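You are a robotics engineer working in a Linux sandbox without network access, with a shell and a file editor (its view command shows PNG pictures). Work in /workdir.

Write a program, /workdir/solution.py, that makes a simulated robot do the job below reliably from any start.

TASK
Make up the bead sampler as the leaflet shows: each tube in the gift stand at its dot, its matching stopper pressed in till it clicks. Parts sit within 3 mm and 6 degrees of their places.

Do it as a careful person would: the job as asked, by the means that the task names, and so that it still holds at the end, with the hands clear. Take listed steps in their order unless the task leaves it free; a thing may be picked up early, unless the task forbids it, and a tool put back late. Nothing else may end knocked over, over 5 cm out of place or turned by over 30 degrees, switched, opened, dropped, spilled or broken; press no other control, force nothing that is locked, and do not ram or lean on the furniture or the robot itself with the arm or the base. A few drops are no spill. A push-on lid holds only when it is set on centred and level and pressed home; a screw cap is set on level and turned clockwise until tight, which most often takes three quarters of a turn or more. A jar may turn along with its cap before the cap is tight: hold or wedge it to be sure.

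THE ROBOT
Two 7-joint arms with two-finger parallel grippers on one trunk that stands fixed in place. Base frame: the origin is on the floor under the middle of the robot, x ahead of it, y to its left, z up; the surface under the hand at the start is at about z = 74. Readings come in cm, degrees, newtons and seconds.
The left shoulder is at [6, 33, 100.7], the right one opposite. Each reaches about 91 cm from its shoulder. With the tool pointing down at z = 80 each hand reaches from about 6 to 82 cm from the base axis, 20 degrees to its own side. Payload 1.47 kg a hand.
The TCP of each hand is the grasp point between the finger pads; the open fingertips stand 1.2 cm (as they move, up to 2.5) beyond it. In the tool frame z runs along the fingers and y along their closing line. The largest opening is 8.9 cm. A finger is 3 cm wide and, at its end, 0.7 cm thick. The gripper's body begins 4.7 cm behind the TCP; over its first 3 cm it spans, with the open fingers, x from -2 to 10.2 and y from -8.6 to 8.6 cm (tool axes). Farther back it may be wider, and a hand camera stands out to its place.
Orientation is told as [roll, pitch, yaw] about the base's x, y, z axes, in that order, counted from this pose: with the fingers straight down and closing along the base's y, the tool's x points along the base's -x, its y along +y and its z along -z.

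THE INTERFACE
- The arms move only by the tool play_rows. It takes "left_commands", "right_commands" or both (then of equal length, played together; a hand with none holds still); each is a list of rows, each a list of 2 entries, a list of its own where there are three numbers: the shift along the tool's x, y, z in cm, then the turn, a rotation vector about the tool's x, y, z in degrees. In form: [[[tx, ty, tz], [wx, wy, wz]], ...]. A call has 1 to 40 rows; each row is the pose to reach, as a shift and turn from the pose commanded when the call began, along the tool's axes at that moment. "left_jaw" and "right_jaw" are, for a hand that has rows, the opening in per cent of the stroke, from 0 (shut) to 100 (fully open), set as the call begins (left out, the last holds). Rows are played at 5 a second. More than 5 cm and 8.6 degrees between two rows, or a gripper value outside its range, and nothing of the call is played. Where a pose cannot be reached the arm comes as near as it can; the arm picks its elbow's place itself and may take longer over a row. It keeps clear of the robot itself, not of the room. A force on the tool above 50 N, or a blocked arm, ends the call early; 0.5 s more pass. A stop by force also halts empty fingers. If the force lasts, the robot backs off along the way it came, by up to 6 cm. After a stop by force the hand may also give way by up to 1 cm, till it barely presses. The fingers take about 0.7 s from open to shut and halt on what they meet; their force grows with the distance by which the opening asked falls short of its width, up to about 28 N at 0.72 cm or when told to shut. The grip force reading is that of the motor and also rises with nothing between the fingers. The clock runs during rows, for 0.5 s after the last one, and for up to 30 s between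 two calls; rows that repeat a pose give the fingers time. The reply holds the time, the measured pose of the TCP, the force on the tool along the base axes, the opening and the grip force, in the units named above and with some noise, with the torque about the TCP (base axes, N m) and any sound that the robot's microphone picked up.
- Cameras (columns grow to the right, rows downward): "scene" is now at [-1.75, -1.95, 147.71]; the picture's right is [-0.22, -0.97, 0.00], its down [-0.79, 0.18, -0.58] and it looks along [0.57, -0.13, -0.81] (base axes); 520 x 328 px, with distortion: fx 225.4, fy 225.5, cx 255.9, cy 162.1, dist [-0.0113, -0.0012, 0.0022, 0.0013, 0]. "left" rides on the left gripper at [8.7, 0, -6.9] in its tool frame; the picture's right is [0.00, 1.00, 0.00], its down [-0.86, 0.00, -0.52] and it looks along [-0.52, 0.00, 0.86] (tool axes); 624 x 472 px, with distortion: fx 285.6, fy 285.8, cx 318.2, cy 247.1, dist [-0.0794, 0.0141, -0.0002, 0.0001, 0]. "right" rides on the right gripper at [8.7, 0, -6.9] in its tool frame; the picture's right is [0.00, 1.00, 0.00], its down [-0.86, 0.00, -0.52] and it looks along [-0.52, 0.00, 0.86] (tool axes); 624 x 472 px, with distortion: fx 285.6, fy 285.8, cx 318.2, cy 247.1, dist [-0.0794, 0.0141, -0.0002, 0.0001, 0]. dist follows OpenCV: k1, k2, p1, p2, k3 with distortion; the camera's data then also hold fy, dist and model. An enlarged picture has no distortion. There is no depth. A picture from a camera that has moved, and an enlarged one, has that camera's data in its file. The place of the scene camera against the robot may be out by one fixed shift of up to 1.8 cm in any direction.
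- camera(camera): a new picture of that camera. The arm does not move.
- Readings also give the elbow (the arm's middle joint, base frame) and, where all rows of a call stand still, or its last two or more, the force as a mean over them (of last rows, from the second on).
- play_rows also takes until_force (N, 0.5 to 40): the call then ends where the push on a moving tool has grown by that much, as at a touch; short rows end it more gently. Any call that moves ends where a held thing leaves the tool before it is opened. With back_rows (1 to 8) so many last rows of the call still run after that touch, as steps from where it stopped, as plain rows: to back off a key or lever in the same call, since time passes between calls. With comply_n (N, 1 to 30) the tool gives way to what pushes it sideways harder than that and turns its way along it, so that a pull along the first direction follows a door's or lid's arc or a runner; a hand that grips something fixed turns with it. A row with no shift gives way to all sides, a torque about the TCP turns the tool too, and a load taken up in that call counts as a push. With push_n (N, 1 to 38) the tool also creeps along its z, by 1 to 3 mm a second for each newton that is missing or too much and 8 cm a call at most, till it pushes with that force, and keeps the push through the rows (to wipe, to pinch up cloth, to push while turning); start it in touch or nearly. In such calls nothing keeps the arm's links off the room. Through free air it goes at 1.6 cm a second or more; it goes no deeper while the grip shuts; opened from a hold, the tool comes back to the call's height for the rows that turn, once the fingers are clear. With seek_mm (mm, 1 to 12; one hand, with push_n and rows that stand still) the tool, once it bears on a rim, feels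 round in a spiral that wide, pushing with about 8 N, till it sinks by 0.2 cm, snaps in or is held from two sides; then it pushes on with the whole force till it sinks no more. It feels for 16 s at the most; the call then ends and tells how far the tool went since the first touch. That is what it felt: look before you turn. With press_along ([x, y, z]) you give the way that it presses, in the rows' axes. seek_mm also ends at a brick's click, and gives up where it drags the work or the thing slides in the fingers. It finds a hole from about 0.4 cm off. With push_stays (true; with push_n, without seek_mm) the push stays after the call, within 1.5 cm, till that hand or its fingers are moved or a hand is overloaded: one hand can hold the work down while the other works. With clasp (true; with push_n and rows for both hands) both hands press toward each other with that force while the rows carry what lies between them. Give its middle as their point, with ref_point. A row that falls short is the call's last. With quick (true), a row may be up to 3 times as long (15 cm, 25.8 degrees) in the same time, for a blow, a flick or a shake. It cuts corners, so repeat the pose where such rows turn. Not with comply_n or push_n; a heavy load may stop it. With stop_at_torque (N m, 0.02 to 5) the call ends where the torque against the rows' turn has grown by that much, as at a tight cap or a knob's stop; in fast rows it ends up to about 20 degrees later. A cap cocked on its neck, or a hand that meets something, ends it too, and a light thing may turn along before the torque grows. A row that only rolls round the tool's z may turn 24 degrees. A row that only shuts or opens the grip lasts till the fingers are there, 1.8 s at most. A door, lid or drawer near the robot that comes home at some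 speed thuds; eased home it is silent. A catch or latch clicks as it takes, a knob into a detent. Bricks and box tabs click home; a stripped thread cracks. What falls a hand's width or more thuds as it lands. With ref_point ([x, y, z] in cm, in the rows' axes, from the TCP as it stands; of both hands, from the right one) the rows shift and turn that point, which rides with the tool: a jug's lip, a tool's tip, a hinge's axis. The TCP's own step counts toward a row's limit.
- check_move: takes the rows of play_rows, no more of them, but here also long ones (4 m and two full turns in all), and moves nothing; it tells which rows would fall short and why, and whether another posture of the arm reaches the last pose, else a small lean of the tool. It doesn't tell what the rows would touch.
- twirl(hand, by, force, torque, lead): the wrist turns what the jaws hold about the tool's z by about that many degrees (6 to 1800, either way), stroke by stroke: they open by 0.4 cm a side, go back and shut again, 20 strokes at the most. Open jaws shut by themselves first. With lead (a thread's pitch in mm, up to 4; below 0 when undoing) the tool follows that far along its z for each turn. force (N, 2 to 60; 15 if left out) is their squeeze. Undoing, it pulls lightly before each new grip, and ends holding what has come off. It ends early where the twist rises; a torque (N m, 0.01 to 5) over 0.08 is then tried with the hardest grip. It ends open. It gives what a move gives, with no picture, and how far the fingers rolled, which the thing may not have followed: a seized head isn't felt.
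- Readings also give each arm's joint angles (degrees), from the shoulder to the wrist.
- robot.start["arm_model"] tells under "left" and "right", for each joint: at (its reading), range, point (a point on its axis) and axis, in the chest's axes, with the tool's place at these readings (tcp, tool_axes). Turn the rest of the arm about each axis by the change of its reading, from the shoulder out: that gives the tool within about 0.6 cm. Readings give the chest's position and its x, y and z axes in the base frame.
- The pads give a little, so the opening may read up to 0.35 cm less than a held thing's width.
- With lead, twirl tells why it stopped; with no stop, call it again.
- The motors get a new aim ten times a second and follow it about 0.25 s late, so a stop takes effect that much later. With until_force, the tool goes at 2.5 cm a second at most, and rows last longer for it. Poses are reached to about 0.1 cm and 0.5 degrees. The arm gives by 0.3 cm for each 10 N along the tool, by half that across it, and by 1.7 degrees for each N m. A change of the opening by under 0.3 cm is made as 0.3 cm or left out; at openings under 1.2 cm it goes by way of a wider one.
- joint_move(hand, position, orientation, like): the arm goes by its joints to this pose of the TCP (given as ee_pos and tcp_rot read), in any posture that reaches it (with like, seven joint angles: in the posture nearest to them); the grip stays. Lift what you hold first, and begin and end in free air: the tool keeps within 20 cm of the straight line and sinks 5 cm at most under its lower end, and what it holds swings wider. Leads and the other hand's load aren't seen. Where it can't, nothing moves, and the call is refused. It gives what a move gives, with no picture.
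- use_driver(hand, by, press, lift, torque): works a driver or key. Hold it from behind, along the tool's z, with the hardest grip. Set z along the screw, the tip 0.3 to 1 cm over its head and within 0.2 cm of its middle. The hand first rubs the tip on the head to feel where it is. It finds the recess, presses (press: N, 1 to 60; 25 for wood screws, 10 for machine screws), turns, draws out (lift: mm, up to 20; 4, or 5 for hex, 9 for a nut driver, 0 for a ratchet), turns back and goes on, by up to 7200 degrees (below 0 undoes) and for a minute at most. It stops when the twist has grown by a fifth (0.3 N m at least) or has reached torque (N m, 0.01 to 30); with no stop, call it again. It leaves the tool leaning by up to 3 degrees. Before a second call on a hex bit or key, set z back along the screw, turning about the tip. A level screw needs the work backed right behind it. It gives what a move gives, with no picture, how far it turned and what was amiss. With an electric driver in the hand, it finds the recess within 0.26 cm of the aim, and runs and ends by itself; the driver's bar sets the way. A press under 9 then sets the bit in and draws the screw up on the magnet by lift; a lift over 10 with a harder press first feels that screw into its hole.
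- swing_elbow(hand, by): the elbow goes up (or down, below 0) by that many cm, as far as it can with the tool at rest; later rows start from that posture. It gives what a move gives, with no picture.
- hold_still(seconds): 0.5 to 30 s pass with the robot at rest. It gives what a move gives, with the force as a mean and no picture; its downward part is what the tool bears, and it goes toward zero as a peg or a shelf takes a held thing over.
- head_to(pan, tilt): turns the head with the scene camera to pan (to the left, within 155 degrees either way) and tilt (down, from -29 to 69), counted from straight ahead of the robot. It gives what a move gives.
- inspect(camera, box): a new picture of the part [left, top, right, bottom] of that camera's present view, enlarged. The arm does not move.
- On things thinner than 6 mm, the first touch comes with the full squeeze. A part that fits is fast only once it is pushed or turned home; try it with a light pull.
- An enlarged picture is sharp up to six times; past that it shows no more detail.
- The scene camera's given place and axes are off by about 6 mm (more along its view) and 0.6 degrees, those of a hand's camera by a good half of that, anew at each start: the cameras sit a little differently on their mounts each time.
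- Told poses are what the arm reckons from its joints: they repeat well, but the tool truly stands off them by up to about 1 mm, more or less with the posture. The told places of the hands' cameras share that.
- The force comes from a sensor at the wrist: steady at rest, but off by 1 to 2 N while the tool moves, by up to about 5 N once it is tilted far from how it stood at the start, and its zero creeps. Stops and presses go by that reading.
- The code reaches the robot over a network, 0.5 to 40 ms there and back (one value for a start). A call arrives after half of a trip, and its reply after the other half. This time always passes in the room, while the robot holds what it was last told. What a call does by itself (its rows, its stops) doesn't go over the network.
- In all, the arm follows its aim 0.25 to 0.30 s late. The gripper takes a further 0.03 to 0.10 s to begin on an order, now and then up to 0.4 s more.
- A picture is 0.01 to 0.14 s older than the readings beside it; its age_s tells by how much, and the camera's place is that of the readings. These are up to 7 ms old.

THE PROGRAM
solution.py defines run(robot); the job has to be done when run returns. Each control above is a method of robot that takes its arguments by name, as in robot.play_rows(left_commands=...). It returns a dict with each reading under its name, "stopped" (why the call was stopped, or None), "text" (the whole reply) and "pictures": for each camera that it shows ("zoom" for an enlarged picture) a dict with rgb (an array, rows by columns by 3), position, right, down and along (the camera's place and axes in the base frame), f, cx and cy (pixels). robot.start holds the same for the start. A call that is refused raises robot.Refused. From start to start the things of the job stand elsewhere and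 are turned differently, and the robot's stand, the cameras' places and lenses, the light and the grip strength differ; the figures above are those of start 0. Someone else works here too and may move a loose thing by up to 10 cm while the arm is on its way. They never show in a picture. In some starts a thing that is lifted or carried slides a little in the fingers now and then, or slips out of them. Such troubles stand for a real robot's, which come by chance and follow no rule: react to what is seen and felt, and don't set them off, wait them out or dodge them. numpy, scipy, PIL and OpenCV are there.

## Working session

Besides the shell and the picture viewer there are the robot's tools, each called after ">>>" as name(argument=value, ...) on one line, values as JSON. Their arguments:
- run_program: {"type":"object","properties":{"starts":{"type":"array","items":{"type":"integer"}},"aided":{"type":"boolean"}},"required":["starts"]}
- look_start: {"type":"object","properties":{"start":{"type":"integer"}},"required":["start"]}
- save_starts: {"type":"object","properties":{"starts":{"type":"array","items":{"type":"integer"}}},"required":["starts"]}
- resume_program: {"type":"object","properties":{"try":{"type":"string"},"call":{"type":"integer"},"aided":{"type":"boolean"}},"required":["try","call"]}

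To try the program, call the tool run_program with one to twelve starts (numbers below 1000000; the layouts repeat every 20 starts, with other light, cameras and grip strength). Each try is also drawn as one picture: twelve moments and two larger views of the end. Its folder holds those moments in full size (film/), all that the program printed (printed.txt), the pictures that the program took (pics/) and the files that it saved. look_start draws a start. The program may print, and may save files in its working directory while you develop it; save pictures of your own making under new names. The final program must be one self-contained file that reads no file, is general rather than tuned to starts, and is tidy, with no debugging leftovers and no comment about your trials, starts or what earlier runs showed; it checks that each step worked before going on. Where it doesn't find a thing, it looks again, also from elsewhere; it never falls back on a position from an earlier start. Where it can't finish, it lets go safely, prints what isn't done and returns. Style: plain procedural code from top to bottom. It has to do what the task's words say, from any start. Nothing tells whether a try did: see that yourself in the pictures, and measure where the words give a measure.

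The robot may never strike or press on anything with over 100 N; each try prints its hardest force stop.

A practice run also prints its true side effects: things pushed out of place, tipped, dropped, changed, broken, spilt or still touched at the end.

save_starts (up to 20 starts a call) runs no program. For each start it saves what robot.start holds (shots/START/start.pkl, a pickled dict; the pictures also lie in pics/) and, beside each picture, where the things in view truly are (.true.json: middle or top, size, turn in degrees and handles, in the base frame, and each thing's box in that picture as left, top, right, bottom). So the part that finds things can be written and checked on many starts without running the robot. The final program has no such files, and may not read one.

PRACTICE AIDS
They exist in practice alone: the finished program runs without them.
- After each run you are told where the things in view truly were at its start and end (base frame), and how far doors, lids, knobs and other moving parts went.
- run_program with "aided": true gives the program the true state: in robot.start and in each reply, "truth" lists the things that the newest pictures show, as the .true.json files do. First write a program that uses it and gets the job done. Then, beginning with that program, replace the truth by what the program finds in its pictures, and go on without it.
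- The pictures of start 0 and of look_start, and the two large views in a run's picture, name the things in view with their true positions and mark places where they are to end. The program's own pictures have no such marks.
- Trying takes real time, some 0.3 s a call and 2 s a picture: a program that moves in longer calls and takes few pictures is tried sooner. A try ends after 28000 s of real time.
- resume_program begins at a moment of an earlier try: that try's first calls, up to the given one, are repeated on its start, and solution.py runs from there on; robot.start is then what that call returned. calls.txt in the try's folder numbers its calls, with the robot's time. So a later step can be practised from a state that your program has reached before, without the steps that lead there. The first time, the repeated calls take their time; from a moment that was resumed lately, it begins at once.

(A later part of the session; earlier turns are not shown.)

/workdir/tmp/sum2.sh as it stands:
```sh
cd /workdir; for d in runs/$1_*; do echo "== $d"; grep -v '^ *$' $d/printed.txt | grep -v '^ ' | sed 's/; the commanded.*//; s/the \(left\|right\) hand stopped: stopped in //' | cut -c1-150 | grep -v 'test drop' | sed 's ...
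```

```bash
cd /workdir; cat src/c_see.py src/c_tparts.py
```

```text
# ---------------------------------------------------------------- pictures

def mount_corrected(position, axes, error):
    """A camera's place and axes (right, down, along) with its mounting error taken out."""
    return position + error[:3] @ axes, Rotation.from_rotvec(error[3:], degrees=True).as_matrix() @ axes


def make_view(camera, picture):
    """A picture without distortion, with its camera's data and a mask that leaves out the fingers."""
    f, cx, cy = picture["f"], picture["cx"], picture["cy"]
    rgb = np.ascontiguousarray(picture["rgb"], np.uint8)
    if "dist" in picture:
        lens = np.array([[f, 0, cx], [0, picture["fy"], cy], [0, 0, 1]])
        rgb = cv2.undistort(rgb, lens, np.asarray(picture["dist"], float), None,
                            np.array([[f, 0, cx], [0, f, cy], [0, 0, 1]]))
    told = np.array(picture["position"], float), np.array([picture[k] for k in ("right", "down", "along")], float)
    view = {"camera": camera, "rgb": rgb, "told": told, "f": f, "middle": np.array([cx, cy])}
    view["position"], view["axes"] = mount_corrected(*told, state["mount"][camera])
    view["free"] = np.ones(rgb.shape[:2], np.float32)
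    if camera in SIDE:
        view["tool"] = position, axes = tool_frame(camera)
        gap = float(read(camera, "finger_gap"))
        inner, back = gap / 2, retreat(gap)
        for side in (1, -1):
            for ys, zs in (((inner, inner + 1.4), (-1.6, 2.6)), ((inner - 0.5, inner + 5.2), (-4.0, -1.6))):
                corners = box_points((-1.6, 1.6), ys, zs, 99) * (1, side, 1) - (0, 0, back)
                pixels = project(view, position + corners @ axes.T).clip(-9000, 9000).astype(np.int32)
                cv2.fillConvexPoly(view["free"], cv2.convexHull(pixels), 0)
    return view


def look(camera):
    return make_view(camera, call("camera", camera=camera)["pictures"][camera])


def look_closely(hand, points, margin):
    """An enlarged picture of these points, with that margin around them."""
    lens = state["robot"].start["pictures"][hand]
    position, axes = tool_frame(hand)
    whole = {"position": position + axes @ state["lens"][hand][0], "axes": state["lens"][hand][1] @ axes.T,
             "f": lens["f"], "middle": np.array([lens["cx"], lens["cy"]])}
    points = np.atleast_2d(points)
    pixels = project(whole, np.vstack([points + step * whole["axes"][k] for k in (0, 1) for step in (-margin, margin)]))
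    size = np.array(lens["rgb"].shape[1::-1], float)
    half = size / 2 * np.clip((np.ptp(pixels, axis=0) / size).max(), 0.2, 0.95)
    middle = np.clip((pixels.min(0) + pixels.max(0)) / 2, half, size - half)
    box = [int(value) for value in (*(middle - half), *(middle + half))]
    return make_view(hand, call("inspect", camera=hand, box=box)["pictures"]["zoom"])


def project(view, points):
    seen = (points - view["position"]) @ view["axes"].T
    return view["middle"] + view["f"] * seen[..., :2] / seen[..., 2:].clip(0.5)


def sample(image, pixels):
    """The image's values at pixels of any shape; zero outside the picture."""
    flat = pixels.reshape(-1, 2).astype(np.float32)
    grid = np.resize(flat, (-(-len(flat) // 1024), 1024, 2))
    values = cv2.remap(image, grid, None, cv2.INTER_LINEAR).reshape(-1, *image.shape[2:])
    return values[:len(flat)].reshape(*pixels.shape[:-1], *image.shape[2:])


def pixels_per_cm(view, point):
    return view["f"] / max(3.0, (point - view["position"]) @ view["axes"][2])


def blurred(image, sigma):
    return cv2.GaussianBlur(np.asarray(image, np.float32), (0, 0), max(0.3, min(sigma, 12.0)))


def hsv_of(view):
    """Hue, saturation and brightness, with the board's felt as white."""
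    if "hsv" not in view:
        balanced = blurred(view["rgb"], 0.8) / state["white"][view["camera"]]
        view["hsv"] = cv2.split(cv2.cvtColor(balanced, cv2.COLOR_RGB2HSV))
    return view["hsv"]


def ramp(values, low, high):
    return ((values - low) / (high - low)).clip(0, 1)


def softened(maps, sigma):
    """The sharp map of a set of maps, blurred by about that many pixels; also the blur's level."""
    level = int(round(np.log2(max(sigma, 0.5))))
    if level not in maps:
        maps[level] = blurred(maps["sharp"], 2.0 ** level)
    return maps[level], level


def colour_map(view, kind, colour, sigma=0.5):
    """From 0 to 1: how well each pixel fits the beads, or the stopper, of this colour."""
    if view.get("tint of") != (kind, colour):
        hue, saturation, value = hsv_of(view)
        low, high, faint, dark = HUES[kind][colour]
        past = (hue - (low + high) / 2 + 180) % 360 - 180
        view["tint of"] = kind, colour
        view["tints"] = {"sharp": ramp((high - low) / 2 - abs(past), -3, 3) * ramp(saturation, faint, faint + 0.14)
                         * ramp(value, dark, dark + 0.12) * view["free"]}
    return softened(view["tints"], sigma)[0]


def edge_map(view, sigma):
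    """Edge strength as a vector at twice the edge's angle, so that light and dark sides count alike."""
    if "edges" not in view:
        image = np.log(blurred(view["rgb"], 1.1) + 25)
        du, dv = (cv2.Sobel(image, cv2.CV_32F, *order, scale=1 / 8) for order in ((1, 0), (0, 1)))
        uu, vv, uv = (du * du).mean(2), (dv * dv).mean(2), (du * dv).mean(2)
        view["edges"] = {"sharp": np.dstack([uu - vv, 2 * uv]) * (4.0 / (uu + vv + 2e-4) ** 0.7)[..., None]}
    return softened(view["edges"], sigma)


def edge_fit(view, points, tangents, blur):
    """How strongly the picture has edges at these outline points, running along these tangents."""
    pixels = project(view, points)
    along = project(view, points + 0.05 * tangents) - pixels
    du, dv = along[..., 0], along[..., 1]
    image, level = edge_map(view, blur * pixels_per_cm(view, points.reshape(-1, 3)[0]))
    edges = sample(image, pixels) * 1.3 ** max(level, 0)
    return (edges[..., 0] * (dv * dv - du * du) - edges[..., 1] * 2 * du * dv) / (du * du + dv * dv + 1e-6)


def search(score, guess, spread, blur=0.2, rounds=12, count=400):
    """Finds the best values near the guess by ever narrower sampling; score(tries, blur) rates each row."""
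    dice = np.random.default_rng(1)
    best, shape = np.array(guess, float), np.diag(np.array(spread, float))
    for step in range(rounds):
        tries = best + dice.standard_normal((count * (3 if step == 0 else 1), len(best))) @ shape.T
        tries[0] = best
        values = score(tries, blur * (0.015 / blur) ** min(1.0, step / (rounds - 4)))
        order = np.argsort(-values)
        best = tries[order[0]]
        near = tries[order[:count // 14]] - best
        shape = np.linalg.cholesky(0.75 * near.T @ near / len(near) + 0.1 * shape @ shape.T + 1e-10 * np.eye(len(best)))
    return best, values[order[0]]


# ---------------------------------------------------------------- the board, the leaflet and the stand

def placed(poses, points):
    """Points of a thing's own frame in the base frame, for one or many poses (x, y, yaw)."""
    poses, points = np.asarray(poses, float)[..., None, :], np.asarray(points, float)
    cos, sin = np.cos(np.radians(poses[..., 2])), np.sin(np.radians(poses[..., 2]))
    x, y, z = np.atleast_2d(points).T
    result = np.stack([poses[..., 0] + cos * x - sin * y, poses[..., 1] + sin * x + cos * y, z + 0 * cos], -1)
    return result[..., 0, :] if points.ndim == 1 else result


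def frame_points(half_x, half_y, z):
    """Points round a rectangle."""
    xs, ys = np.linspace(-1, 1, 12)[1:-1], np.linspace(-1, 1, 22)[1:-1]
    return np.array([(x * half_x, side * half_y, z) for x in xs for side in (-1, 1)]
                    + [(side * half_x, y * half_y, z) for y in ys for side in (-1, 1)])


def greyness(view):
    """Higher on felt and paper than on wood."""
    if "grey" not in view:
        rgb = blurred(view["rgb"], 1.0) + 10
        view["grey"] = np.log(rgb[..., 2] / rgb[..., 0])
    return view["grey"]


def darkness(view):
    """Higher on the stand than on the felt."""
    if "dark" not in view:
        view["dark"] = ramp(blurred(view["rgb"][..., 1], 0.8) / state["white"][view["camera"]][1], 0.6, 0.35)
    return view["dark"]


def contrast(views, image_of, poses, inner, outer, most):
    """How much the image is higher at a thing's inner points than at the outer ones paired with them."""
    total = 0.0
    for view in views:
        pixels = [project(view, placed(poses, points)) for points in (inner, outer)]
        both = sample(view["free"], pixels[0]) * sample(view["free"], pixels[1])
        step = sample(image_of(view), pixels[0]) - sample(image_of(view), pixels[1])
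        total = total + (both * step.clip(-most, most)).mean(-1) / most
    return total / len(views)


def find_board(views, guess, spread):
    """The board's pose from the rim of its felt, and how clearly that shows."""
    def score(poses, blur):
        band = 0.25 + blur
        inner = frame_points(*(np.array(BOARD_HALF) - 0.5 - band), BOARD_Z)
        outer = frame_points(*(np.array(BOARD_HALF) - 0.5 + band), BOARD_Z)
        return contrast(views, greyness, poses, inner, outer, 0.15)
    return search(score, guess, spread, blur=max(spread[:2]) / 2, count=600)


def find_leaflet(view, board):
    """The pose of the middle of the leaflet's front foot, and how clearly that shows."""
    def score(poses, blur):
        band = 0.7 + blur
        sides = [(rise, side) for rise in np.linspace(2, 9, 8) for side in (-1, 1)]
        foot = np.linspace(-19, 19, 16)
        inner = [(LEAFLET_SLOPE * band, y, TABLE_Z + band) for y in foot]
        inner += [(LEAFLET_SLOPE * rise, side * (LEAFLET_HALF - band), TABLE_Z + rise) for rise, side in sides]
        outer = [(-min(band, 1.2), y, TABLE_Z) for y in foot]
        outer += [(LEAFLET_SLOPE * rise, side * (LEAFLET_HALF + band), TABLE_Z + rise) for rise, side in sides]
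        return contrast([view], greyness, poses, inner, outer, 0.25)
    return search(score, (*placed(board, (20.0, 0, 0))[:2], board[2]), (2.5, 9.0, 5.0), blur=2.0, count=600)


def take_white(views, board):
    """Notes the colour of the felt as this camera sees it."""
    felt = placed(board, box_points((-13, 13), (-32, 32), (BOARD_Z, BOARD_Z), 1.5))
    colours = []
    for view in views:
        pixels = project(view, felt)
        colours.append(sample(blurred(view["rgb"], 2.0), pixels)[sample(view["free"], pixels) > 0.99])
    colours = np.vstack(colours)
    colours = colours[(colours.max(1) < 250) & (colours[:, 1] > 0.7 * np.median(colours[:, 1]))]
    if len(colours) < 30:
        raise Trouble("the board is not in view")
    state["white"][views[0]["camera"]] = (np.median(colours / colours[:, 1:2], axis=0)
                                          * np.median(colours[:, 1])).astype(np.float32)


def stand_marks():
    """The centres and radii of the five dots and the five holes."""
    return (np.array([(DOT_X, y, DOT_Z) for y in ROW] + [(HOLE_X, y, STAND_Z) for y in ROW]),
            np.repeat([DOT_RADIUS, HOLE_RADIUS], len(ROW)))


def holders():
    return placed(state["board"], [(*holder, HOLDER_Z) for holder in HOLDERS])


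def dot_of(colour):
    return placed(state["stand"], (DOT_X, ROW[state["order"].index(colour)], DOT_Z))


def circle(count):
    """Points and tangents of the level unit circle."""
    angles = np.linspace(0, 2 * np.pi, count, endpoint=False)
    points = np.stack([np.cos(angles), np.sin(angles), 0 * angles], -1)
    return points, np.cross(UP, points)


def fit_stand(views, guess, spread=(0.3, 0.3, 1.0)):
    """The stand's pose from the outlines of its dots and holes, and how many of these fit."""
    centres, radii = stand_marks()
    ring, tangents = circle(20)
    points = (centres[:, None] + radii[:, None, None] * ring).reshape(-1, 3)
    tangents = np.tile(tangents, (len(radii), 1))

    def fits(poses, blur):
        outline, along = placed(poses, points), placed(poses * (0, 0, 1), tangents)
        return np.array([edge_fit(view, outline, along, blur) for view in views])

    pose, _ = search(lambda poses, blur: fits(poses, blur).mean((0, 2)), guess, spread,
                     blur=max(0.1, spread[0] / 2), count=250)
    marks = fits(pose, 0.02).reshape(len(views), len(radii), -1)
    return pose, int((np.percentile(marks, 35, axis=2).max(0) > EDGE_SEEN).sum())


def find_stand(views):
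    """Searches the board for the dark stand, and reads the order of its dots."""
    def score(poses, blur):
        band = 0.8 + blur
        inner, outer = frame_points(3.0, 10.5, DOT_Z), frame_points(4.2 + band, 11.8 + band, DOT_Z)
        return contrast(views, darkness, poses, inner, outer, 1.0)

    rough, _ = search(score, state["board"], (7.0, 10.0, 30.0), blur=2.0, count=700)
    options = []
    for half_turn in (0, 180):
        pose, marks = fit_stand(views, rough + (0, 0, half_turn), (0.8, 0.6, 2.5))
        dots = placed(pose, stand_marks()[0][:len(ROW)])
        tints = np.array([sum(sample(colour_map(view, "stopper", colour), project(view, dots)) for view in views)
                          for colour in COLOURS])
        order = [COLOURS[k] for k in tints.argmax(0)]
        if len(set(order)) == len(COLOURS) and marks >= 4:
            options.append((marks, pose, order))
    if not options:
        raise Trouble("the gift stand is not to be seen")
    _, state["stand"], state["order"] = max(options, key=lambda option: option[0])


def calibrate(hand, views):
    """Finds how the hand's camera sits on its mount, from views of the stand at several headings."""
    centres, radii = stand_marks()
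    ring, tangents = circle(32)
    sightings = []
    for view in views:
        rough, _ = fit_stand([view], state["stand"], (0.6, 0.6, 1.5))
        for centre, radius in zip(centres, radii):
            sight = turn("z", -rough[2]) @ (view["position"] - placed(rough, centre))
            if centre[2] < STAND_Z and sight[0] > 0.15 * sight[2]:
                continue
            outline = placed(rough, centre) + radius * ring

            def fits(shifts, blur):
                return edge_fit(view, outline + shifts[..., None, :] @ np.eye(2, 3), tangents, blur)

            shift, _ = search(lambda shifts, blur: fits(shifts, blur).mean(-1), (0, 0), (0.08, 0.08),
                              blur=0.05, rounds=7, count=90)
            if np.percentile(fits(shift, 0.02), 20) > EDGE_SEEN:
                sightings.append((view, centre, project(view, placed(rough, centre) + (*shift, 0))))

    def misfit(values):
        errors = [values[:3] / 0.5, values[3:6] / 0.5, values[9:] / 0.08]
        for view, centre, pixel in sightings:
            position, axes = mount_corrected(*view["told"], values[:6])
            point = placed(values[6:9], centre) + values[9] * UP
            seen = project({**view, "position": position, "axes": axes}, point)
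            errors.append((seen - pixel) / pixels_per_cm(view, point) / 0.02)
        return np.concatenate(errors)

    result = least_squares(misfit, np.r_[np.zeros(6), state["stand"], 0.0], loss="soft_l1")
< truncated lines 315-350 >
...[len(ROW):])) < 1.5:
        return STAND_Z
    return HOLDER_Z if distance_across(point, holders()) < 1.5 else 0.0


def outline_fit(view, part, centres, axes, blur, doubt=4):
    """Per pose, how well the picture's edges follow the part's rims and walls.

    With more doubt, a pose gains more from each further stretch of outline that it explains."""
    frames, eye = own_frames(view, centres, axes)
    ring, around = circle(28)
    pieces = []
    for height, radius, *slopes in RIMS[part["kind"]]:
        points = np.tile(radius * ring + height * UP, (len(centres), 1, 1))
        facing = [((eye - points) * (np.cos(slope) * ring + np.sin(slope) * UP)).sum(-1) > 0
                  for slope in np.radians(slopes)]
        pieces.append((points, around + 0 * points, facing[0] | facing[1]))
    for wall in WALLS[part["kind"]]:
        points = wall_lines(eye, wall, int(2 + 1.5 * (wall[1] - wall[0])))
        pieces.append((points, UP + 0 * points, points[..., 1] != 0))
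    points, tangents, shown = (np.concatenate(column, 1) for column in zip(*pieces))
    for body in BODIES[part["kind"]]:
        shown &= ~crosses(eye, points, body, 0.07, 1.0)
    if part["kind"] == "tube":
        shown &= (points[..., 2] > COLLAR[0] - 1.0) | ~crosses(eye, points, COLLAR, -0.12, 1.0)
    points = centres[:, None] + points @ frames
    weights = shown * (points[..., 2] > hidden_below(centres[0])) * sample(view["free"], project(view, points))
    edges = np.tanh(edge_fit(view, points, tangents @ frames, blur) / 0.35)
    return (weights * edges).sum(1) / (weights.sum(1) + doubt)


def colour_fit(view, part, centres, axes, blur):
    """Per pose, how much more of the colour lies within the part's coloured body than round it."""
    frames, eye = own_frames(view, centres, axes)
    tints = colour_map(view, part["kind"], part["colour"], min(blur, 0.2) * pixels_per_cm(view, centres[0]))
    ring, _ = circle(10)
    means = []
    for margin in (-0.12 - min(blur, 0.3) / 2, 0.2 + blur):
        bodies = [(low - margin, high + margin, radius + margin) for low, high, radius in BODIES[part["kind"]]]
        points = [wall_lines(eye, body, int(1 + body[1] - body[0])) for body in bodies]
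        points += [np.tile(body[2] * ring + z * UP, (len(centres), 1, 1)) for body in bodies for z in body[:2]]
        points = np.concatenate(points, 1)
        in_room = centres[:, None] + points @ frames
        pixels = project(view, in_room)
        weights = (in_room[..., 2] > hidden_below(centres[0])) * sample(view["free"], pixels)
        for body in bodies if margin > 0 else ():
            weights *= ~crosses(eye, points, body, 0.03, 9.0)
        means.append((weights * sample(tints, pixels)).sum(1) / (weights.sum(1) + 1))
    return means[0] - means[1]


def ends_of(part):
    return [part["centre"] + end * HALF[part["kind"]] * part["axis"] for end in (-1, 1)]


def hidden_share(eye, part):
    """How much of the part lies behind other things, as seen from the eye."""
    rows, steps = prisms((part["kind"], part["colour"])), np.linspace(1.2, 12.0, 22)[:, None]
    points = [point for point in np.linspace(*ends_of(part), 4) if point[2] > hidden_below(point) + 0.5]
    return np.mean([ramp(prism_distance(point + steps * unit(eye - point), rows), 0.8, -0.4) for point in points] or [1.0])


def showing(views, part):
    """The four steepest views among those that have the freest sight of the part."""
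    views = [view for view in views if sample(view["free"], project(view, part["centre"][None]))[0] > 0.99]
    shares = [hidden_share(view["position"], part) for view in views]
    views = [view for view, share in zip(views, shares) if share < min(shares) + 0.3]
    return sorted(views, key=lambda view: unit(part["centre"] - view["position"])[2])[:4]


def direction(azimuth, elevation):
    azimuth, elevation = np.radians(azimuth), np.radians(elevation)
    return np.stack([np.cos(azimuth) * np.cos(elevation), np.sin(azimuth) * np.cos(elevation), np.sin(elevation)], -1)


def refit(views, part, shift, lift=0.05, swing=3.0, tilt=None):
    """The part at the pose that fits the views best, about that far from its present one.

    Its "outline" and "tint" tell how well its edges and its colour fit there."""
    axis = part["axis"]
    guess = np.r_[part["centre"], np.degrees([np.arctan2(axis[1], axis[0]), np.arcsin(axis[2])])]
    lying = abs(axis[2]) < 0.995
    tilt = tilt or min(swing, 12 / HALF[part["kind"]])
    spread = np.array([shift, shift, lift, swing * lying, tilt * lying]) + 1e-3

    def fits(tries, blur):
        pose = tries[:, :3], direction(tries[:, 3], tries[:, 4])
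        return [sum(fit(view, part, *pose, blur) for view in views) / len(views) for fit in (outline_fit, colour_fit)]

    def score(tries, blur):
        outline, tint = fits(tries, blur)
        return outline + (0.5 + 2 * blur) * tint - 0.004 * (((tries - guess) / spread) ** 2)[:, [2, 4]].sum(1)

    best, _ = search(score, guess, spread, blur=max(0.12, shift / 2), rounds=10, count=200 if swing * lying > 20 else 100)
    outline, tint = fits(best[None], 0.04)
    return {**part, "centre": best[:3], "axis": direction(*best[3:]) if lying else axis,
            "outline": outline[0], "tint": tint[0]}


def lowest_point(kind, rise):
    """How far below its centre a part reaches when its axis rises by that sine."""
    return max(radius * np.sqrt(max(0.0, 1 - rise ** 2)) - height * rise for height, radius, *_ in RIMS[kind])


def leaflet_distance(points):
    own, height = own_place(state["leaflet"], points), points[:, 2] - TABLE_Z
    return np.max([LEAFLET_SLOPE * height - own[:, 0], abs(own[:, 1]) - LEAFLET_HALF, height - LEAFLET_HEIGHT], 0)


def plausibility(part):
    """1 for a pose at which the part can rest; less where it would be sunk into something, or afloat."""
    centre = part["centre"][None]
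    sunk = floor_under(centre)[0] + lowest_point(part["kind"], part["axis"][2]) - centre[0, 2]
    beside = min(prism_distance(centre, np.array(fixtures())), leaflet_distance(centre)[0])
    support = prism_distance(np.array(ends_of(part)), prisms((part["kind"], part["colour"])))
    return ramp(sunk, 1.4, 0.4) * ramp(beside, -0.5, 0.0) * max(ramp(sunk, -2.0, -1.0), ramp(support, 2.5, 1.5))


def merit(part):
    """How sure the sighting of a part is: about 1 for a clear one."""
    seen = max(0.0, part["outline"] - 0.2) * max(0.0, part["tint"]) ** 0.5
    return seen * plausibility(part) / CLEAR_SIGHTING[part["kind"]]


def likelihood(part):
    """The merit, with a little more for a part that stands upright."""
    return merit(part) + 0.08 * (part["axis"][2] == 1)


def own_place(pose, points):
    """The x and y of points in a thing's own frame."""
    return (points[..., :2] - pose[:2]) @ turn("z", pose[2])[:2, :2]


def floor_under(points):
    """The height of the board or the table under the points."""
    return np.where((abs(own_place(state["board"], points)) < BOARD_HALF).all(-1), BOARD_Z, TABLE_Z)


def end_for_end(part):
    """The part the other way round, with its coloured body at the same place."""
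    low, high, _ = BODIES[part["kind"]][0]
    return {**part, "centre": part["centre"] + (low + high) * part["axis"], "axis": -part["axis"]}


def levels_near(point):
    """The heights of all that a part near the point may rest on, the lowest first."""
    tops = {row[6] for row in fixtures() if prism_distance(point[None] * (1, 1, 0), np.array([row])) < 0.8}
    return [float(floor_under(point))] + sorted(tops)


def body_middle(views, kind, colour, near):
    """The middle of the largest body of this colour on which the views agree, over that point."""
    across = np.arange(-3.2, 3.3, 0.4)
    grid = np.stack(np.meshgrid(near[0] + across, near[1] + across, np.arange(TABLE_Z, MOUTH_Z + 3, 0.4)), -1)
    inside = np.prod([0.1 + sample(colour_map(view, kind, colour, 2.0), project(view, grid)) for view in views], 0)
    return grid.reshape(-1, 3)[gaussian_filter(inside, 2.0, mode="constant").argmax()]


def resting_fits(views, part, shift):
    """Fits of a part that stands or lies on something level near its centre."""
    kind, near = part["kind"], part["centre"]
    postures = [UP, direction(0.0, 0.0), direction(180.0, 0.0)]
    if kind == "stopper":
        postures = [UP] + [direction(azimuth, 10.0) for azimuth in (0.0, 120.0, 240.0)]
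    for level, axis in itertools.product(levels_near(near), postures):
        lying = axis[2] < 0.9
        centre = np.r_[near[:2], level + (WIDTH[kind] / 2 if lying else HALF[kind])]
        yield refit(views, {**part, "centre": centre, "axis": axis}, shift + (lying and kind == "tube"), 0.6, 50.0)


def perched_fits(views, part):
    """Fits of a part that may lean any way, at any height over its centre."""
    middle = body_middle(views, part["kind"], part["colour"], part["centre"])
    low, high, _ = BODIES[part["kind"]][0]
    for elevation, azimuth in itertools.product((60.0, 5.0), (0.0, 120.0, 240.0)):
        axis = direction(azimuth, elevation)
        yield refit(views, {**part, "centre": middle - (low + high) / 2 * axis, "axis": axis}, 0.5, 0.6, 45.0, 18.0)


def either_way(views, part):
    """The likelier of a fitted part and the same part turned end for end."""
    if part["kind"] == "tube" and part["axis"][2] > 0.5:
        return part
    return max(part, refit(views, end_for_end(part), 0.3, 0.4, 10.0), key=likelihood)


def identify(views, part, shift, enough):
    """The likeliest fit of a part near its centre, whatever its posture; a fit that is good enough ends the search."""
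    fits = []
    for fit in itertools.chain(resting_fits(views, part, shift), perched_fits(views, part)):
        fits.append(either_way(views, fit) if merit(fit) > 0.25 else fit)
        if likelihood(fits[-1]) > enough:
            break
    return max(fits, key=likelihood)


def turned_every_way(views, part):
    """The likeliest fit of a part whose place is known better than its axis."""
    axes = [direction(azimuth, elevation) for azimuth in range(0, 360, 45) for elevation in (-55, -15, 20, 55)]
    return max(part, *(refit(views, {**part, "axis": axis}, 0.3, 0.3, 20.0, 15.0) for axis in axes), key=likelihood)


def spots(views, kind, colour):
    """Points over the table at which the views agree on a patch of this colour, the likeliest first."""
    grid = placed(state["board"], box_points(*TABLE_SPAN, (0, 0), 0.6)[::2])
    grid[:, 2] = floor_under(grid)
    grid = grid[leaflet_distance(grid) > 0.7]
    over_stand = grid[(abs(own_place(state["stand"], grid)) < (5.0, 13.0)).all(1)]
    grid = np.vstack([grid + 1.2 * UP, grid + 3.8 * UP] + [over_stand + height * UP for height in (6.4, 8.8)])
    pixels = [project(view, grid) for view in views]
    seen = 0.6 + sum(sample(view["free"], at) for view, at in zip(views, pixels))
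    tints = [sample(colour_map(view, kind, colour, 4.0) - colour_map(view, kind, colour, 16.0), at) / seen
             for view, at in zip(views, pixels)]
    found = []
    while len(found) < 7 and sum(tints).max() > 0.06:
        best = sum(tints).argmax()
        found.append(grid[best])
        for view, at, tint in zip(views, pixels, tints):
            tint[np.linalg.norm(at - at[best], axis=1) < 2.0 * pixels_per_cm(view, grid[best])] = 0
    return found


def body_line(part):
    """Points along the axis of a part's coloured body."""
    return part["centre"] + np.linspace(*BODIES[part["kind"]][0][:2], 5)[:, None] * part["axis"]


def search_views(views, kind, colour, ruled_out=()):
    """The best sighting of a part in wide views, away from the things that look like it; or None."""
    others = [dot_of(colour), *ruled_out, *(holders() - 0.5 * UP if kind == "stopper" else ())]
    for key, part in state["parts"].items():
        others += list(body_line(part)) if key[1] == colour and key[0] != kind else []

    def is_new(points):
        return np.linalg.norm(np.atleast_2d(points)[:, None] - others, axis=-1).min() > 1.6

    best = None
    for spot in filter(is_new, spots(views, kind, colour)):
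        probe = {"kind": kind, "colour": colour, "centre": spot, "axis": UP}
        if showing(views, probe):
            part = identify(showing(views, probe), probe, 0.6, 0.7)
            if is_new(body_line(part)) and merit(part) > (merit(best) if best else 0.25):
                best = part
                if merit(best) > 0.7:
                    break
    return best


def distance_across(points, others):
    """The least level distance between two sets of points."""
    return np.linalg.norm((np.atleast_2d(points)[:, None] - np.array(others))[..., :2], axis=-1).min()


def seen_end_on(part, hold):
    """Whether a held tube points at the hand's camera, so that its collar hides much of it."""
    return part["kind"] == "tube" and 27 < hold[2] < 62


def fit_hold(view, part, hold):
    """The part as it is seen between the fingers, where it may have slid down or swung about the closing line."""
    view = {**view, "free": np.ones_like(view["free"]), "tint of": None}
    position, axes = view["tool"]
    grip, down = GRIP_AT[part["kind"]], -axes.T @ UP
    pivot = np.array([hold[0], 0.0, hold[1]]) + grip * held_axis(hold[2])
    ways, spread = np.array([down, np.cross(down, (0, 1, 0)), (0, 1, 0)]), np.array([0.4, 0.1, 0.12, 3.0])
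    doubt = 200 if seen_end_on(part, hold) else 4

    def pose(tries):
        along = held_axis(hold[2] + tries[:, 3])
        return position + (pivot + tries[:, :3] @ ways - grip * along) @ axes.T, along @ axes.T

    def score(tries, blur):
        outline, tint = outline_fit(view, part, *pose(tries), blur, doubt), colour_fit(view, part, *pose(tries), blur)
        return (1 + doubt / 100) * outline + (0.1 + 2 * blur) * tint - 0.004 * ((tries / spread) ** 2).sum(1)

    best, _ = search(score, np.zeros(4), spread, blur=0.12, count=250)
    centres, along = pose(best[None])
    outline, tint = (fit(view, part, centres, along, 0.04)[0] for fit in (outline_fit, colour_fit))
    return {**part, "centre": centres[0], "axis": along[0], "outline": outline, "tint": tint}


def held_axis(angle):
    return np.stack([np.sin(np.radians(angle)), 0 * angle, -np.cos(np.radians(angle))], -1)


def fit_hole(view, guess):
    """The middle of the stand's hole near the guess, or None."""
    ring, tangents = circle(40)

    def fits(shifts, blur):
        return edge_fit(view, guess + HOLE_RADIUS * ring + shifts[..., None, :] @ np.eye(2, 3), tangents, blur)

    shift, _ = search(lambda shifts, blur: np.tanh(fits(shifts, blur) / 0.35).mean(-1), (0, 0), (0.25, 0.25),
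                      blur=0.12, rounds=9, count=120)
    inside, outside = (np.median(sample(blurred(view["rgb"][..., 0], 1.0), project(view, guess + (*shift, 0) + radius * ring)))
                       for radius in (HOLE_RADIUS - 0.2, HOLE_RADIUS + 0.2))
    if np.percentile(fits(shift, 0.02), 35) > EDGE_SEEN and inside < 0.8 * outside and np.linalg.norm(shift) < 0.8:
        return guess + (*shift, 0)
    return None
```

```bash
cd /workdir; cat src/d_plan.py; cat src/z_dev.py
```

```text
# ---------------------------------------------------------------- planning

def box_points(xs, ys, zs, pitch):
    sides = [np.linspace(a, b, int(abs(b - a) / pitch) + 2) for a, b in (xs, ys, zs)]
    return np.stack(np.meshgrid(*sides), -1).reshape(-1, 3)


def hand_points(gap):
    """Points on the fingers, and on the rest of the hand and wrist, in the tool frame."""
    inner = gap / 2
    pad = np.vstack([box_points((-1.5, 1.5), (inner, inner + 0.7), (-1.5, 2.5), 0.75),
                     box_points((-0.8, 0.8), (inner + 1.35, inner + 1.35), (-1.5, 1.6), 0.8)])
    rest = [box_points((-1.3, 1.3), (inner + out, inner + out), (back, back), 0.9)
            for out, back in ((0.7, -1.6), (1.7, -1.8), (2.8, -2.8), (4.0, -3.5), (5.2, -4.2))]
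    rest += [box_points((-2.1, 2.1), (0, 5.3), (-4.7, -4.7), 1.1),
             box_points((3.0, 6.3), (0, 1.6), (-4.9, -4.9), 1.2),
             box_points((-3.0, 3.0), (0, 5.3), (-12, -8), 2.0),
             box_points((-5.7, -5.7), (0, 1.5), (-12.5, -8.4), 1.5),
             box_points((7.3, 9.5), (0, 1.5), (-7.4, -6.2), 1.2),
             box_points((11.0, 11.0), (0, 1.5), (-10, -8.2), 1.5),
             box_points((-5.0, 5.0), (0, 5.0), (-30, -17), 5.0)]
    return [np.vstack([half, half * (1, -1, 1)]) for half in (pad - retreat(gap - 1.3) * UP, np.vstack(rest))]


def fixtures():
    """The holders and the stand, as rows of x, y, yaw, half length, half width, rounding, top."""
    stand = state["stand"]
    rows = [(*holder[:2], state["board"][2], 2.0, 2.0, 0, HOLDER_Z) for holder in holders()]
    return rows + [(*stand, 3.9, 11.5, 0, DOT_Z), (*placed(stand, (HOLE_X, 0, 0))[:2], stand[2], 2.0, 11.5, 0, STAND_Z)]


def prisms(without):
    """All that stands on the table but for one part, as such rows."""
    rows = fixtures()
    for key, part in state["parts"].items():
        if key != without:
            half, radius, axis = HALF[part["kind"]], WIDTH[part["kind"]] / 2, part["axis"]
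            level = np.hypot(axis[0], axis[1])
            rows.append((*part["centre"][:2], np.degrees(np.arctan2(axis[1], axis[0])), half * level, 0, radius,
                         part["centre"][2] + half * abs(axis[2]) + radius * level))
    return np.array(rows)


def prism_distance(points, rows):
    offset = points[:, None, :2] - rows[:, :2]
    cos, sin = np.cos(np.radians(rows[:, 2])), np.sin(np.radians(rows[:, 2]))
    along = abs(offset[..., 0] * cos + offset[..., 1] * sin) - rows[:, 3]
    across = abs(offset[..., 1] * cos - offset[..., 0] * sin) - rows[:, 4]
    beside = np.hypot(along.clip(0), across.clip(0)) + np.maximum(along, across).clip(None, 0) - rows[:, 5]
    above = points[:, None, 2] - rows[:, 6]
    return (np.hypot(beside.clip(0), above.clip(0)) + np.maximum(beside, above).clip(None, 0)).min()


def clearance(pose, points, rows):
    """How far the hand stays from all things; the fingertips may come closer to table and board, the wall needs more."""
    axes = tool_axes(*pose[1:])
    fingers, rest = (pose[0] + cloud @ axes.T for cloud in points)
    every = np.vstack([fingers, rest])
    floors = np.array([(*state["board"], *BOARD_HALF, 0, BOARD_Z), (0, 0, 0, 500, 500, 0, TABLE_Z)])
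    wall = WALL_ASIDE + every[:, 1] - state["board"][1]
    return min(prism_distance(every, rows), 6 * prism_distance(fingers, floors),
               prism_distance(rest, floors) - 0.3, leaflet_distance(every).min() - 1.0, wall.min() / 6)


def arm_posture(hand, pose):
    """The arm's stretch and the angles of its three wrist joints at a pose, with the elbow up."""
    axes = tool_axes(*pose[1:])
    flange = pose[0] - FLANGE_BACK * axes[:, 2] - shoulder(hand)
    wrist = flange
    for _ in range(3):
        stretch = np.linalg.norm(wrist)
        cos = np.clip((stretch ** 2 + FOREARM ** 2 - UPPER_ARM ** 2) / (2 * stretch * FOREARM), -1, 1)
        azimuth, dip = np.degrees([np.arctan2(wrist[1], wrist[0]), np.arcsin(wrist[2] / stretch) - np.arccos(cos)])
        forearm, under = direction(azimuth + np.zeros(2), dip - FOREARM_KINK - np.array([0, 90])) @ axes
        wrist = flange - WRIST_OFFSET * axes[:, :2] @ unit(forearm[:2])
    roll = np.arccos(np.clip(under[2] / np.hypot(*forearm[:2]), -1, 1))
    return np.linalg.norm(wrist), *np.degrees([roll, np.arccos(forearm[2]), abs(np.arctan2(forearm[1], forearm[0]))])


def strain(hand, pose):
    """0 for an easy pose, more towards the limits of the arm and towards a straight wrist; None if beyond."""
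    stretch, roll, bend, twist = arm_posture(hand, pose)
    wound = abs(SIDE[hand] * (pose[1] - bearing(hand, pose[0])) - 180)
    if not 15 < stretch < 63.3 or roll > 105 or not 14 < bend < 125 or twist > 160 or wound > 170:
        return None
    return max(0.0, stretch - 59) / 4 + max(0.0, twist - 130) / 30 + max(0.0, 22 - bend) / 8 + max(0.0, roll - 75) / 30


def alike(pose, other):
    return int(np.linalg.norm(pose[0] - other[0]) < 2.5 and np.hypot(pose[1] - other[1], pose[2] - other[2]) < 25)


def failures(pose):
    return sum(alike(pose, failed) for failed in state["failed"])


def pose_cost(hand, pose, points, rows):
    """What speaks against working at this pose; None if it will not do."""
    strains = [strain(hand, pose), strain(hand, raised(pose, max(0.0, CLEAR_Z + 6 - pose[0][2])))]
    room = -1 if None in strains else clearance(pose, points, rows)
    if room < 0.25:
        return None
    return max(strains) + 4 * max(0.0, 1.1 - room) + failures(pose)


def headings(hand, step=15):
    return SIDE[hand] * np.arange(-30.0, 331.0, step)


def held_as(pose, centre, axis):
    """A part's place in the hand: its centre's x and z, and its axis's angle from the tool's -z to its x."""
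    axes = tool_axes(*pose[1:])
    inside, along = axes.T @ (centre - pose[0]), axes.T @ axis
    return np.array([inside[0], inside[2], np.degrees(np.arctan2(along[0], -along[2]))])


def lean_for(hold, tip):
    return (hold[2] - tip + 180) % 360 - 180


def pose_for(hold, centre, heading, tip=0.0):
    """The tool pose that puts a held part's centre there, its axis tipped that far from upright."""
    lean = lean_for(hold, tip)
    return centre - tool_axes(heading, lean) @ (hold[0], 0.0, hold[1]), heading, lean


def can_turn(hold, tip=0.0):
    """Whether the hand can lean far enough to bring a part so held to that tip from upright."""
    return LEANS[0] - 2 < lean_for(hold, tip) < LEANS[-1] + 2


def open_gap(span):
    return span + 1.3


def grip_point(part):
    return part["centre"] + GRIP_AT[part["kind"]] * part["axis"]


def eye_at(hand, pose):
    return pose[0] + tool_axes(*pose[1:]) @ state["lens"][hand][0]


def grasps(hand, part, lean):
    """The clear grasps of a part at one lean, as (cost, pose), the best first."""
    kind, axis = part["kind"], part["axis"]
    options = headings(hand)
    if abs(axis[2]) < 0.995:
        options = np.degrees(np.arctan2(axis[1], axis[0])) + np.arange(-540.0, 541.0, 180.0)
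    points, rows = hand_points(open_gap(WIDTH[kind])), prisms((kind, part["colour"]))
    found = []
    for heading in options:
        for across, depth, extra in PAD_SPOTS[kind]:
            pose = grip_point(part) - tool_axes(heading, lean) @ (across, 0.0, depth), heading, lean
            if strain(hand, pose) is None:
                break
            cost = pose_cost(hand, pose, points, rows)
            if cost is not None:
                hidden = 2 * hidden_share(eye_at(hand, pose), part)
                found.append((cost + extra + hidden + abs(SIDE[hand] * heading - 80) / 600, pose))
                if cost < 0.3:
                    break
    return sorted(found, key=lambda option: option[0])


def placings(hand, part, hold, centre, tip=0.0):
    """The clear poses that put a held part at the centre, as (cost, pose), the best first."""
    points, rows = hand_points(WIDTH[part["kind"]] + 0.9), prisms((part["kind"], part["colour"]))
    if part["kind"] == "stopper":
        rows = rows[(np.linalg.norm(rows[:, :2] - centre[:2], axis=1) > 0.6) | (rows[:, 6] < MOUTH_Z - 1)]
    found = []
    for heading in headings(hand):
        pose = pose_for(hold, centre, heading, tip)
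        cost = pose_cost(hand, pose, points, rows)
        if cost is not None:
            found.append((cost + abs(SIDE[hand] * heading - 90) / 300, pose))
    return sorted(found, key=lambda option: option[0])


def seat_of(part):
    """Where the part's centre has to end."""
    return placed(state["stand"], (HOLE_X, ROW[state["order"].index(part["colour"])], SEAT_Z[part["kind"]]))


def hang_of(part):
    return 0.0 if not part else 7.5 if part["kind"] == "tube" else 4.0


def nearer_hand(point):
    return "left" if point[1] > state["board"][1] else "right"


def first_that_works(plans, part):
    """The cheapest (cost, hand, grasp, placing) whose whole way the robot can follow.

    Plans that resemble one which it can't follow move down the list."""
    for _ in range(min(30, len(plans))):
        (_, hand, grasp, placing), *plans = sorted(plans, key=lambda plan: plan[0])
        take_turn(hand)
        if can_follow(hand, route(hand, tool_pose(hand), grasp) + route(hand, grasp, placing, hang_of(part))):
            return hand, grasp, placing
        plans = [(cost + 0.4 * (plan[0] == hand) * (alike(plan[1], grasp) + alike(plan[2], placing)), *plan)
                 for cost, *plan in plans]
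    return None


def plan_to_seat(part):
    """A hand, a grasp and a placing that bring the part straight to its seat, or None."""
    plans = []
    for lean in sorted(LEANS, key=abs):
        for hand in SIDE:
            extra = abs(lean) / 12 + (hand != nearer_hand(part["centre"]))
            if plans and extra > min(plan[0] for plan in plans) + 1.5:
                continue
            for grasp_cost, grasp in grasps(hand, part, lean)[:3]:
                hold = held_as(grasp, part["centre"], part["axis"])
                if can_turn(hold):
                    for cost, placing in placings(hand, part, hold, seat_of(part))[:8]:
                        plans.append((extra + grasp_cost + cost + abs(hold[2]) / 12 + seen_end_on(part, hold)
                                      + abs(placing[1] - grasp[1]) / 300, hand, grasp, placing))
    return first_that_works(plans, part)


def free_places(hand):
    """Spots spread over the board with room all round, those in front of the stand on this hand's side first."""
    grid = placed(state["board"], box_points((-10.5, 10.5), (-29, 29), (BOARD_Z, BOARD_Z), 3.0)[::2])
    rows, handy = prisms(None), placed(state["board"], (-6.0, SIDE[hand] * 15.0, BOARD_Z))
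    room = np.array([min(6.0, prism_distance(spot[None], rows)) for spot in grid])
    found = []
    for k in np.argsort(np.linalg.norm(grid - handy, axis=1) - 6 * room):
        if room[k] > 3.0 and all(distance_across(grid[k], [spot]) > 4.5 for spot in found + state["blocked"]):
            found.append(grid[k])
    return found[:12]


def can_be_stood_up(part, spot, axis):
    """Whether a part that comes to lie at the spot, along that axis, can be taken so as to turn it upright."""
    laid = {**part, "centre": spot + WIDTH[part["kind"]] / 2 * UP, "axis": unit(axis * (1, 1, 0))}
    return any(can_turn(held_as(grasp, laid["centre"], laid["axis"])) and cost < 2.0
               for hand in SIDE for cost, grasp in grasps(hand, laid, -30.0))


def set_downs(hand, part, hold, tips):
    """Clear poses that set a held part down on the board at one of these tips, as (cost, pose), the best first."""
    found = []
    for spot, tip in itertools.product(free_places(hand), [tip for tip in tips if can_turn(hold, tip)]):
        for drop in (0.0, 0.25, 0.5, 1.0):
            centre = spot + (lowest_point(part["kind"], np.cos(np.radians(tip))) + drop) * UP
            options = placings(hand, part, hold, centre, tip)
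            for cost, pose in options[:10]:
                awkward = tip % 180 and not can_be_stood_up(part, spot, tool_axes(*pose[1:]) @ held_axis(hold[2]))
                found.append((cost + 3 * drop + abs(pose[2]) / 40 + 3 * bool(awkward), pose))
            if options:
                break
        if sum(cost < 3 for cost, _ in found) >= 6:
            break
    return sorted(found, key=lambda option: option[0])


def plan_to_turn(part):
    """A hand, a grasp and a placing that leave the part handier: stood up or else laid down; or None."""
    for tips in [(TOPPLING, -TOPPLING), (180.0,)] if part["axis"][2] < -0.7 else [(0.0,), (90.0, -90.0)]:
        for hand in sorted(SIDE, key=lambda hand: hand != nearer_hand(part["centre"])):
            options = [(cost + abs(lean) / 40, grasp) for lean in LEANS for cost, grasp in grasps(hand, part, lean)[:2]]
            plans = []
            for grasp_cost, grasp in sorted(options, key=lambda option: option[0]):
                hold = held_as(grasp, part["centre"], part["axis"])
                if len(plans) < 12:
                    plans += [(grasp_cost + cost, hand, grasp, placing)
                              for cost, placing in set_downs(hand, part, hold, tips)[:3]]
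            plan = first_that_works(plans, part)
            if plan:
                return plan
    return None


def span_of(part, heading):
    """The part's width along the closing line of a hand at that heading."""
    rise = part["axis"] @ direction(heading + 90.0, 0.0)
    return lowest_point(part["kind"], rise) + lowest_point(part["kind"], -rise)


def odd_grasps(hand, part):
    """Clear grasps of a part anywhere on its body and on the pads, as (cost, pose), the best first."""
    kind, axis = part["kind"], part["axis"]
    rows, found = prisms((kind, part["colour"])), []
    along = np.degrees(np.arctan2(axis[1], axis[0]))
    for turned in range(-450, 451, 90 if kind == "tube" else 30):
        heading, span = along + turned, span_of(part, along + turned)
        points = hand_points(open_gap(span))
        places = (0.0, -2.4, 2.4) if kind == "tube" and turned % 180 == 0 else (0.0,)
        for place, lean, across in itertools.product(places, LEANS[1::2], (0.0, 0.6, -0.6, 1.1, -1.1)):
            point = part["centre"] + place * axis
            pose = point - tool_axes(heading, lean) @ (across, 0.0, 2.1 - retreat(span)), heading, lean
            cost = pose_cost(hand, pose, points, rows)
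            if cost is not None:
                found.append((cost + abs(across) + abs(lean) / 20 + 1.5 * (turned % 90 > 0), pose))
    return sorted(found, key=lambda option: option[0])


def plan_to_shift(part):
    """A hand, a grasp and a placing that take a part out of a corner to a free spot, just as it lies; or None."""
    rows, plans = prisms((part["kind"], part["colour"])), []
    for hand in SIDE:
        centres = np.array(free_places(hand)) + (lowest_point(part["kind"], part["axis"][2]) + 0.1) * UP
        for grasp_cost, grasp in odd_grasps(hand, part)[:12]:
            points = hand_points(open_gap(span_of(part, grasp[1])))
            for rank, centre in enumerate(centres):
                placing = grasp[0] + centre - part["centre"], *grasp[1:]
                cost = pose_cost(hand, placing, points, rows)
                room = prism_distance(np.array(ends_of({**part, "centre": centre})), rows)
                if cost is not None and room > 2.0:
                    plans.append((grasp_cost + cost + rank / 4, hand, grasp, placing))
    return first_that_works(plans, part)


def best_plan(part, patient):
    """The most direct plan whose poses have not failed twice, else the one that has failed least, with its planner.

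    With patience, a stopper is not seated by a leaning hand, whose fingers could catch the tube."""
    plans = []
    for planner in (plan_to_seat, plan_to_turn, plan_to_shift):
        plan = planner(part)
        if plan:
            _, grasp, placing = plan
            leaning = planner is plan_to_seat and part["kind"] == "stopper" and abs(placing[2]) > 17
            plans.append((max(failures(grasp), failures(placing), 2 * (leaning and patient)), planner, *plan))
            if plans[-1][0] < 2:
                break
    if not plans:
        raise Trouble("no hand has a clear way to it")
    return min(plans, key=lambda plan: plan[0])[1:]


# ---- DEV
import time as _t, pickle as _p, traceback as _tb
np.set_printoptions(precision=2, suppress=True, linewidth=200)
_N=[0]; _T={}; _LOG=[]; _J=[]
def _d(x):
    if isinstance(x,dict) and 'kind' in x: return f"{x['colour']} {x['kind']} {x['centre']} ax{x['axis']} o{x.get('outline',0):.2f} t{x.get('tint',0):.2f} m{merit(x) if 'tint' in x else 0:.2f}"
    if isinstance(x,tuple): return '('+', '.join(_d(y) for y in x)+')'
    if isinstance(x,float): return '%.2f'%x
    return str(x)
_call=call
def call(name,**a):
    r=_call(name,**a); _N[0]+=1
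    t=r.get('truth') or []
    for x in (t['things'] if isinstance(t,dict) else t):
        if isinstance(x,dict) and 'name' in x: _T[x['name']]=(x.get('centre'),x.get('tilt'))
    h='left' if 'left_commands' in a or a.get('hand')=='left' else 'right'
    if name in('play_rows','joint_move','swing_elbow'): _J.append('#%d %s %s n%d %s j%s e%s F%s g%.2f'%(_N[0],name[:5],h,len(a.get(h+'_commands',[])),_d(tool_pose(h)),np.round(read(h,'joint angles')),np.round(read(h,'elbow')),read(h,'wrist_force'),read(h,'finger_gap')))
    if name=='check_move': _J.append('#%d check %s'%(_N[0],r['text'][:300].replace('\n',' ')))
    if r.get('stopped') and 'until_force' not in a: print('      #%d stop'%_N[0],name,r['stopped'])
    if 'heard' in r.get('text','') : print('      #%d'%_N[0],r['text'][r['text'].index('heard'):][:60].replace('\n',' '))
    return r
_mv=make_view
def make_view(camera,picture):
    v=_mv(camera,picture); v['n']=_N[0]
    _LOG.append(dict(n=_N[0],hand=camera,frame=v.get('tool'),gap=float(read(camera,'finger_gap')) if camera in SIDE else 0,by=[f.name for f in _tb.extract_stack()[-5:-1]],
        state={k:_p.loads(_p.dumps(state[k])) for k in state if k not in('robot','reading')}))
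    return v
def _wrap(name,show):
    f=globals()[name]
    def g(*a,**k):
        t=_t.process_time(); r=f(*a,**k); s=show(r,*a)
        if s is not None: print('  #%d %.0fs %s'%(_N[0],state['reading']['time'],name),s,'[%.1f]'%(_t.process_time()-t))
        return r
    globals()[name]=g
import sys as _s
_wrap('find_workplace',lambda r:(state['board'],state['leaflet']))
_wrap('find_stand',lambda r,v:(state['stand'],''.join(c[0] for c in state['order'])))
_wrap('calibrate',lambda r,h,v:(state['mount'][h],state['stand']))
_wrap('search_views',lambda r,*a:_d(r))
_wrap('look_into',lambda r,p:_d(r)+(' TRUE %s'%(_T.get(p['colour']+(' bead tube' if p['kind']=='tube' else ' stopper')),) if _T else ''))
_wrap('closest_fit',lambda r,*a:None if merit(r)>0.6 else _d(r))
_wrap('refit',lambda r,*a:_s._getframe(3).f_code.co_name+' '+_d(r) if _s._getframe(3).f_code.co_name in('pick_up','see_opening','seat_part','check_work') else None)
_wrap('fit_hold',lambda r,v,p,h:f"{h} -> {held_as(tool_pose(v['camera']),r['centre'],r['axis'])} y{(r['centre']-v['tool'][0])@v['tool'][1][:,1]:.2f} o{r['outline']:.2f}")
_wrap('see_opening',lambda r,v,p,f:_d(None if r is None else r-seat_of(p)))
_wrap('plan_to_seat',lambda r,p:_d(r))
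_wrap('plan_to_turn',lambda r,p:_d(r))
_wrap('plan_to_shift',lambda r,p:_d(r))
_wrap('lower',lambda r,h,g,*a:f"{r} {read(h,'ee_pos')-g[0]} F{read(h,'wrist_force')}")
_wrap('press',lambda r,h,*a:f"{r} {read(h,'ee_pos')} F{read(h,'wrist_force')}")
_A=[]
def _rec(name):
    f=globals()[name]
    def g(v,*a):
        r=f(v,*a); _A.append((name,_s._getframe(1).f_code.co_name,[x['n'] for x in v] if isinstance(v,list) else v['n'],a,r)); return r
    globals()[name]=g
for _n in('refit','fit_hold','fit_hole'): _rec(_n)
import resource as _res
_run=run
def run(robot):
    try: _run(robot)
    except Exception: print(_tb.format_exc()); raise
    finally: _p.dump(_LOG,open('log.pkl','wb')); _p.dump(_A,open('fits.pkl','wb')); open('joints.txt','w').write('\n'.join(_J))
    print('cpu %.0f mem %d'%(_t.process_time(),_res.getrusage(0).ru_maxrss/1000)); print(' '*3000)
_move=move
def move(hand,*goals,**k):
    a=tool_pose(hand); j=read(hand,'joint angles')
    try: return _move(hand,*goals,**k)
    except Trouble:
        print('      #%d MOVE'%_N[0],_d(a),j,'->',[_d(g) for g in goals],'got',_d(tool_pose(hand)),read(hand,'tcp_rot'),read(hand,'joint angles'),read(hand,'elbow'),state['reading'].get('text','')[:200].split('time')[0]); raise
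```

```bash
cd /workdir; sh tmp/sum2.sh 041; grep -h "check_work" runs/041_*/printed.txt | sed 's/.*check_work//' | awk '{print $1,$2,$(NF-3),$(NF-2),$(NF-1)}' | sort -k5 | head -20; grep -h "closer look" runs/041_*/printed.txt
```

```text
== runs/041_start301
 1 green stopper: it is not between the fingers.; 1 bead sampler is made up.; 1 cpu 57 mem 463;
== runs/041_start304
 1 bead sampler is made up.; 1 cpu 80 mem 529;
== runs/041_start306
 1 bead sampler is made up.; 1 cpu 70 mem 467;
== runs/041_start309
 1 bead sampler is made up.; 1 cpu 64 mem 473;
== runs/041_start312
 1 red stopper: row 8 (right hand): the held thing left the tool; 1 bead sampler is made up.; 1 cpu 57 mem 462;
== runs/041_start318
 1 bead sampler is made up.; 1 cpu 50 mem 461;
orange stopper o0.65 t0.40 m0.50
orange stopper o0.67 t0.40 m0.51
orange stopper o0.75 t0.41 m0.61
orange stopper o0.74 t0.46 m0.63
yellow stopper o0.82 t0.40 m0.67
yellow stopper o0.83 t0.40 m0.69
red stopper o0.83 t0.44 m0.73
red stopper o0.82 t0.48 m0.75
yellow stopper o0.87 t0.42 m0.75
red stopper o0.86 t0.46 m0.77
yellow stopper o0.84 t0.53 m0.81
red stopper o0.88 t0.50 m0.83
green stopper o0.77 t0.88 m0.92
green stopper o0.76 t0.92 m0.93
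blue stopper o0.81 t0.94 m1.01
blue stopper o0.82 t0.90 m1.01
yellow stopper o0.83 t0.91 m1.04
orange stopper o0.85 t0.91 m1.07
green stopper o0.87 t0.87 m1.08
orange stopper o0.87 t0.90 m1.09
```

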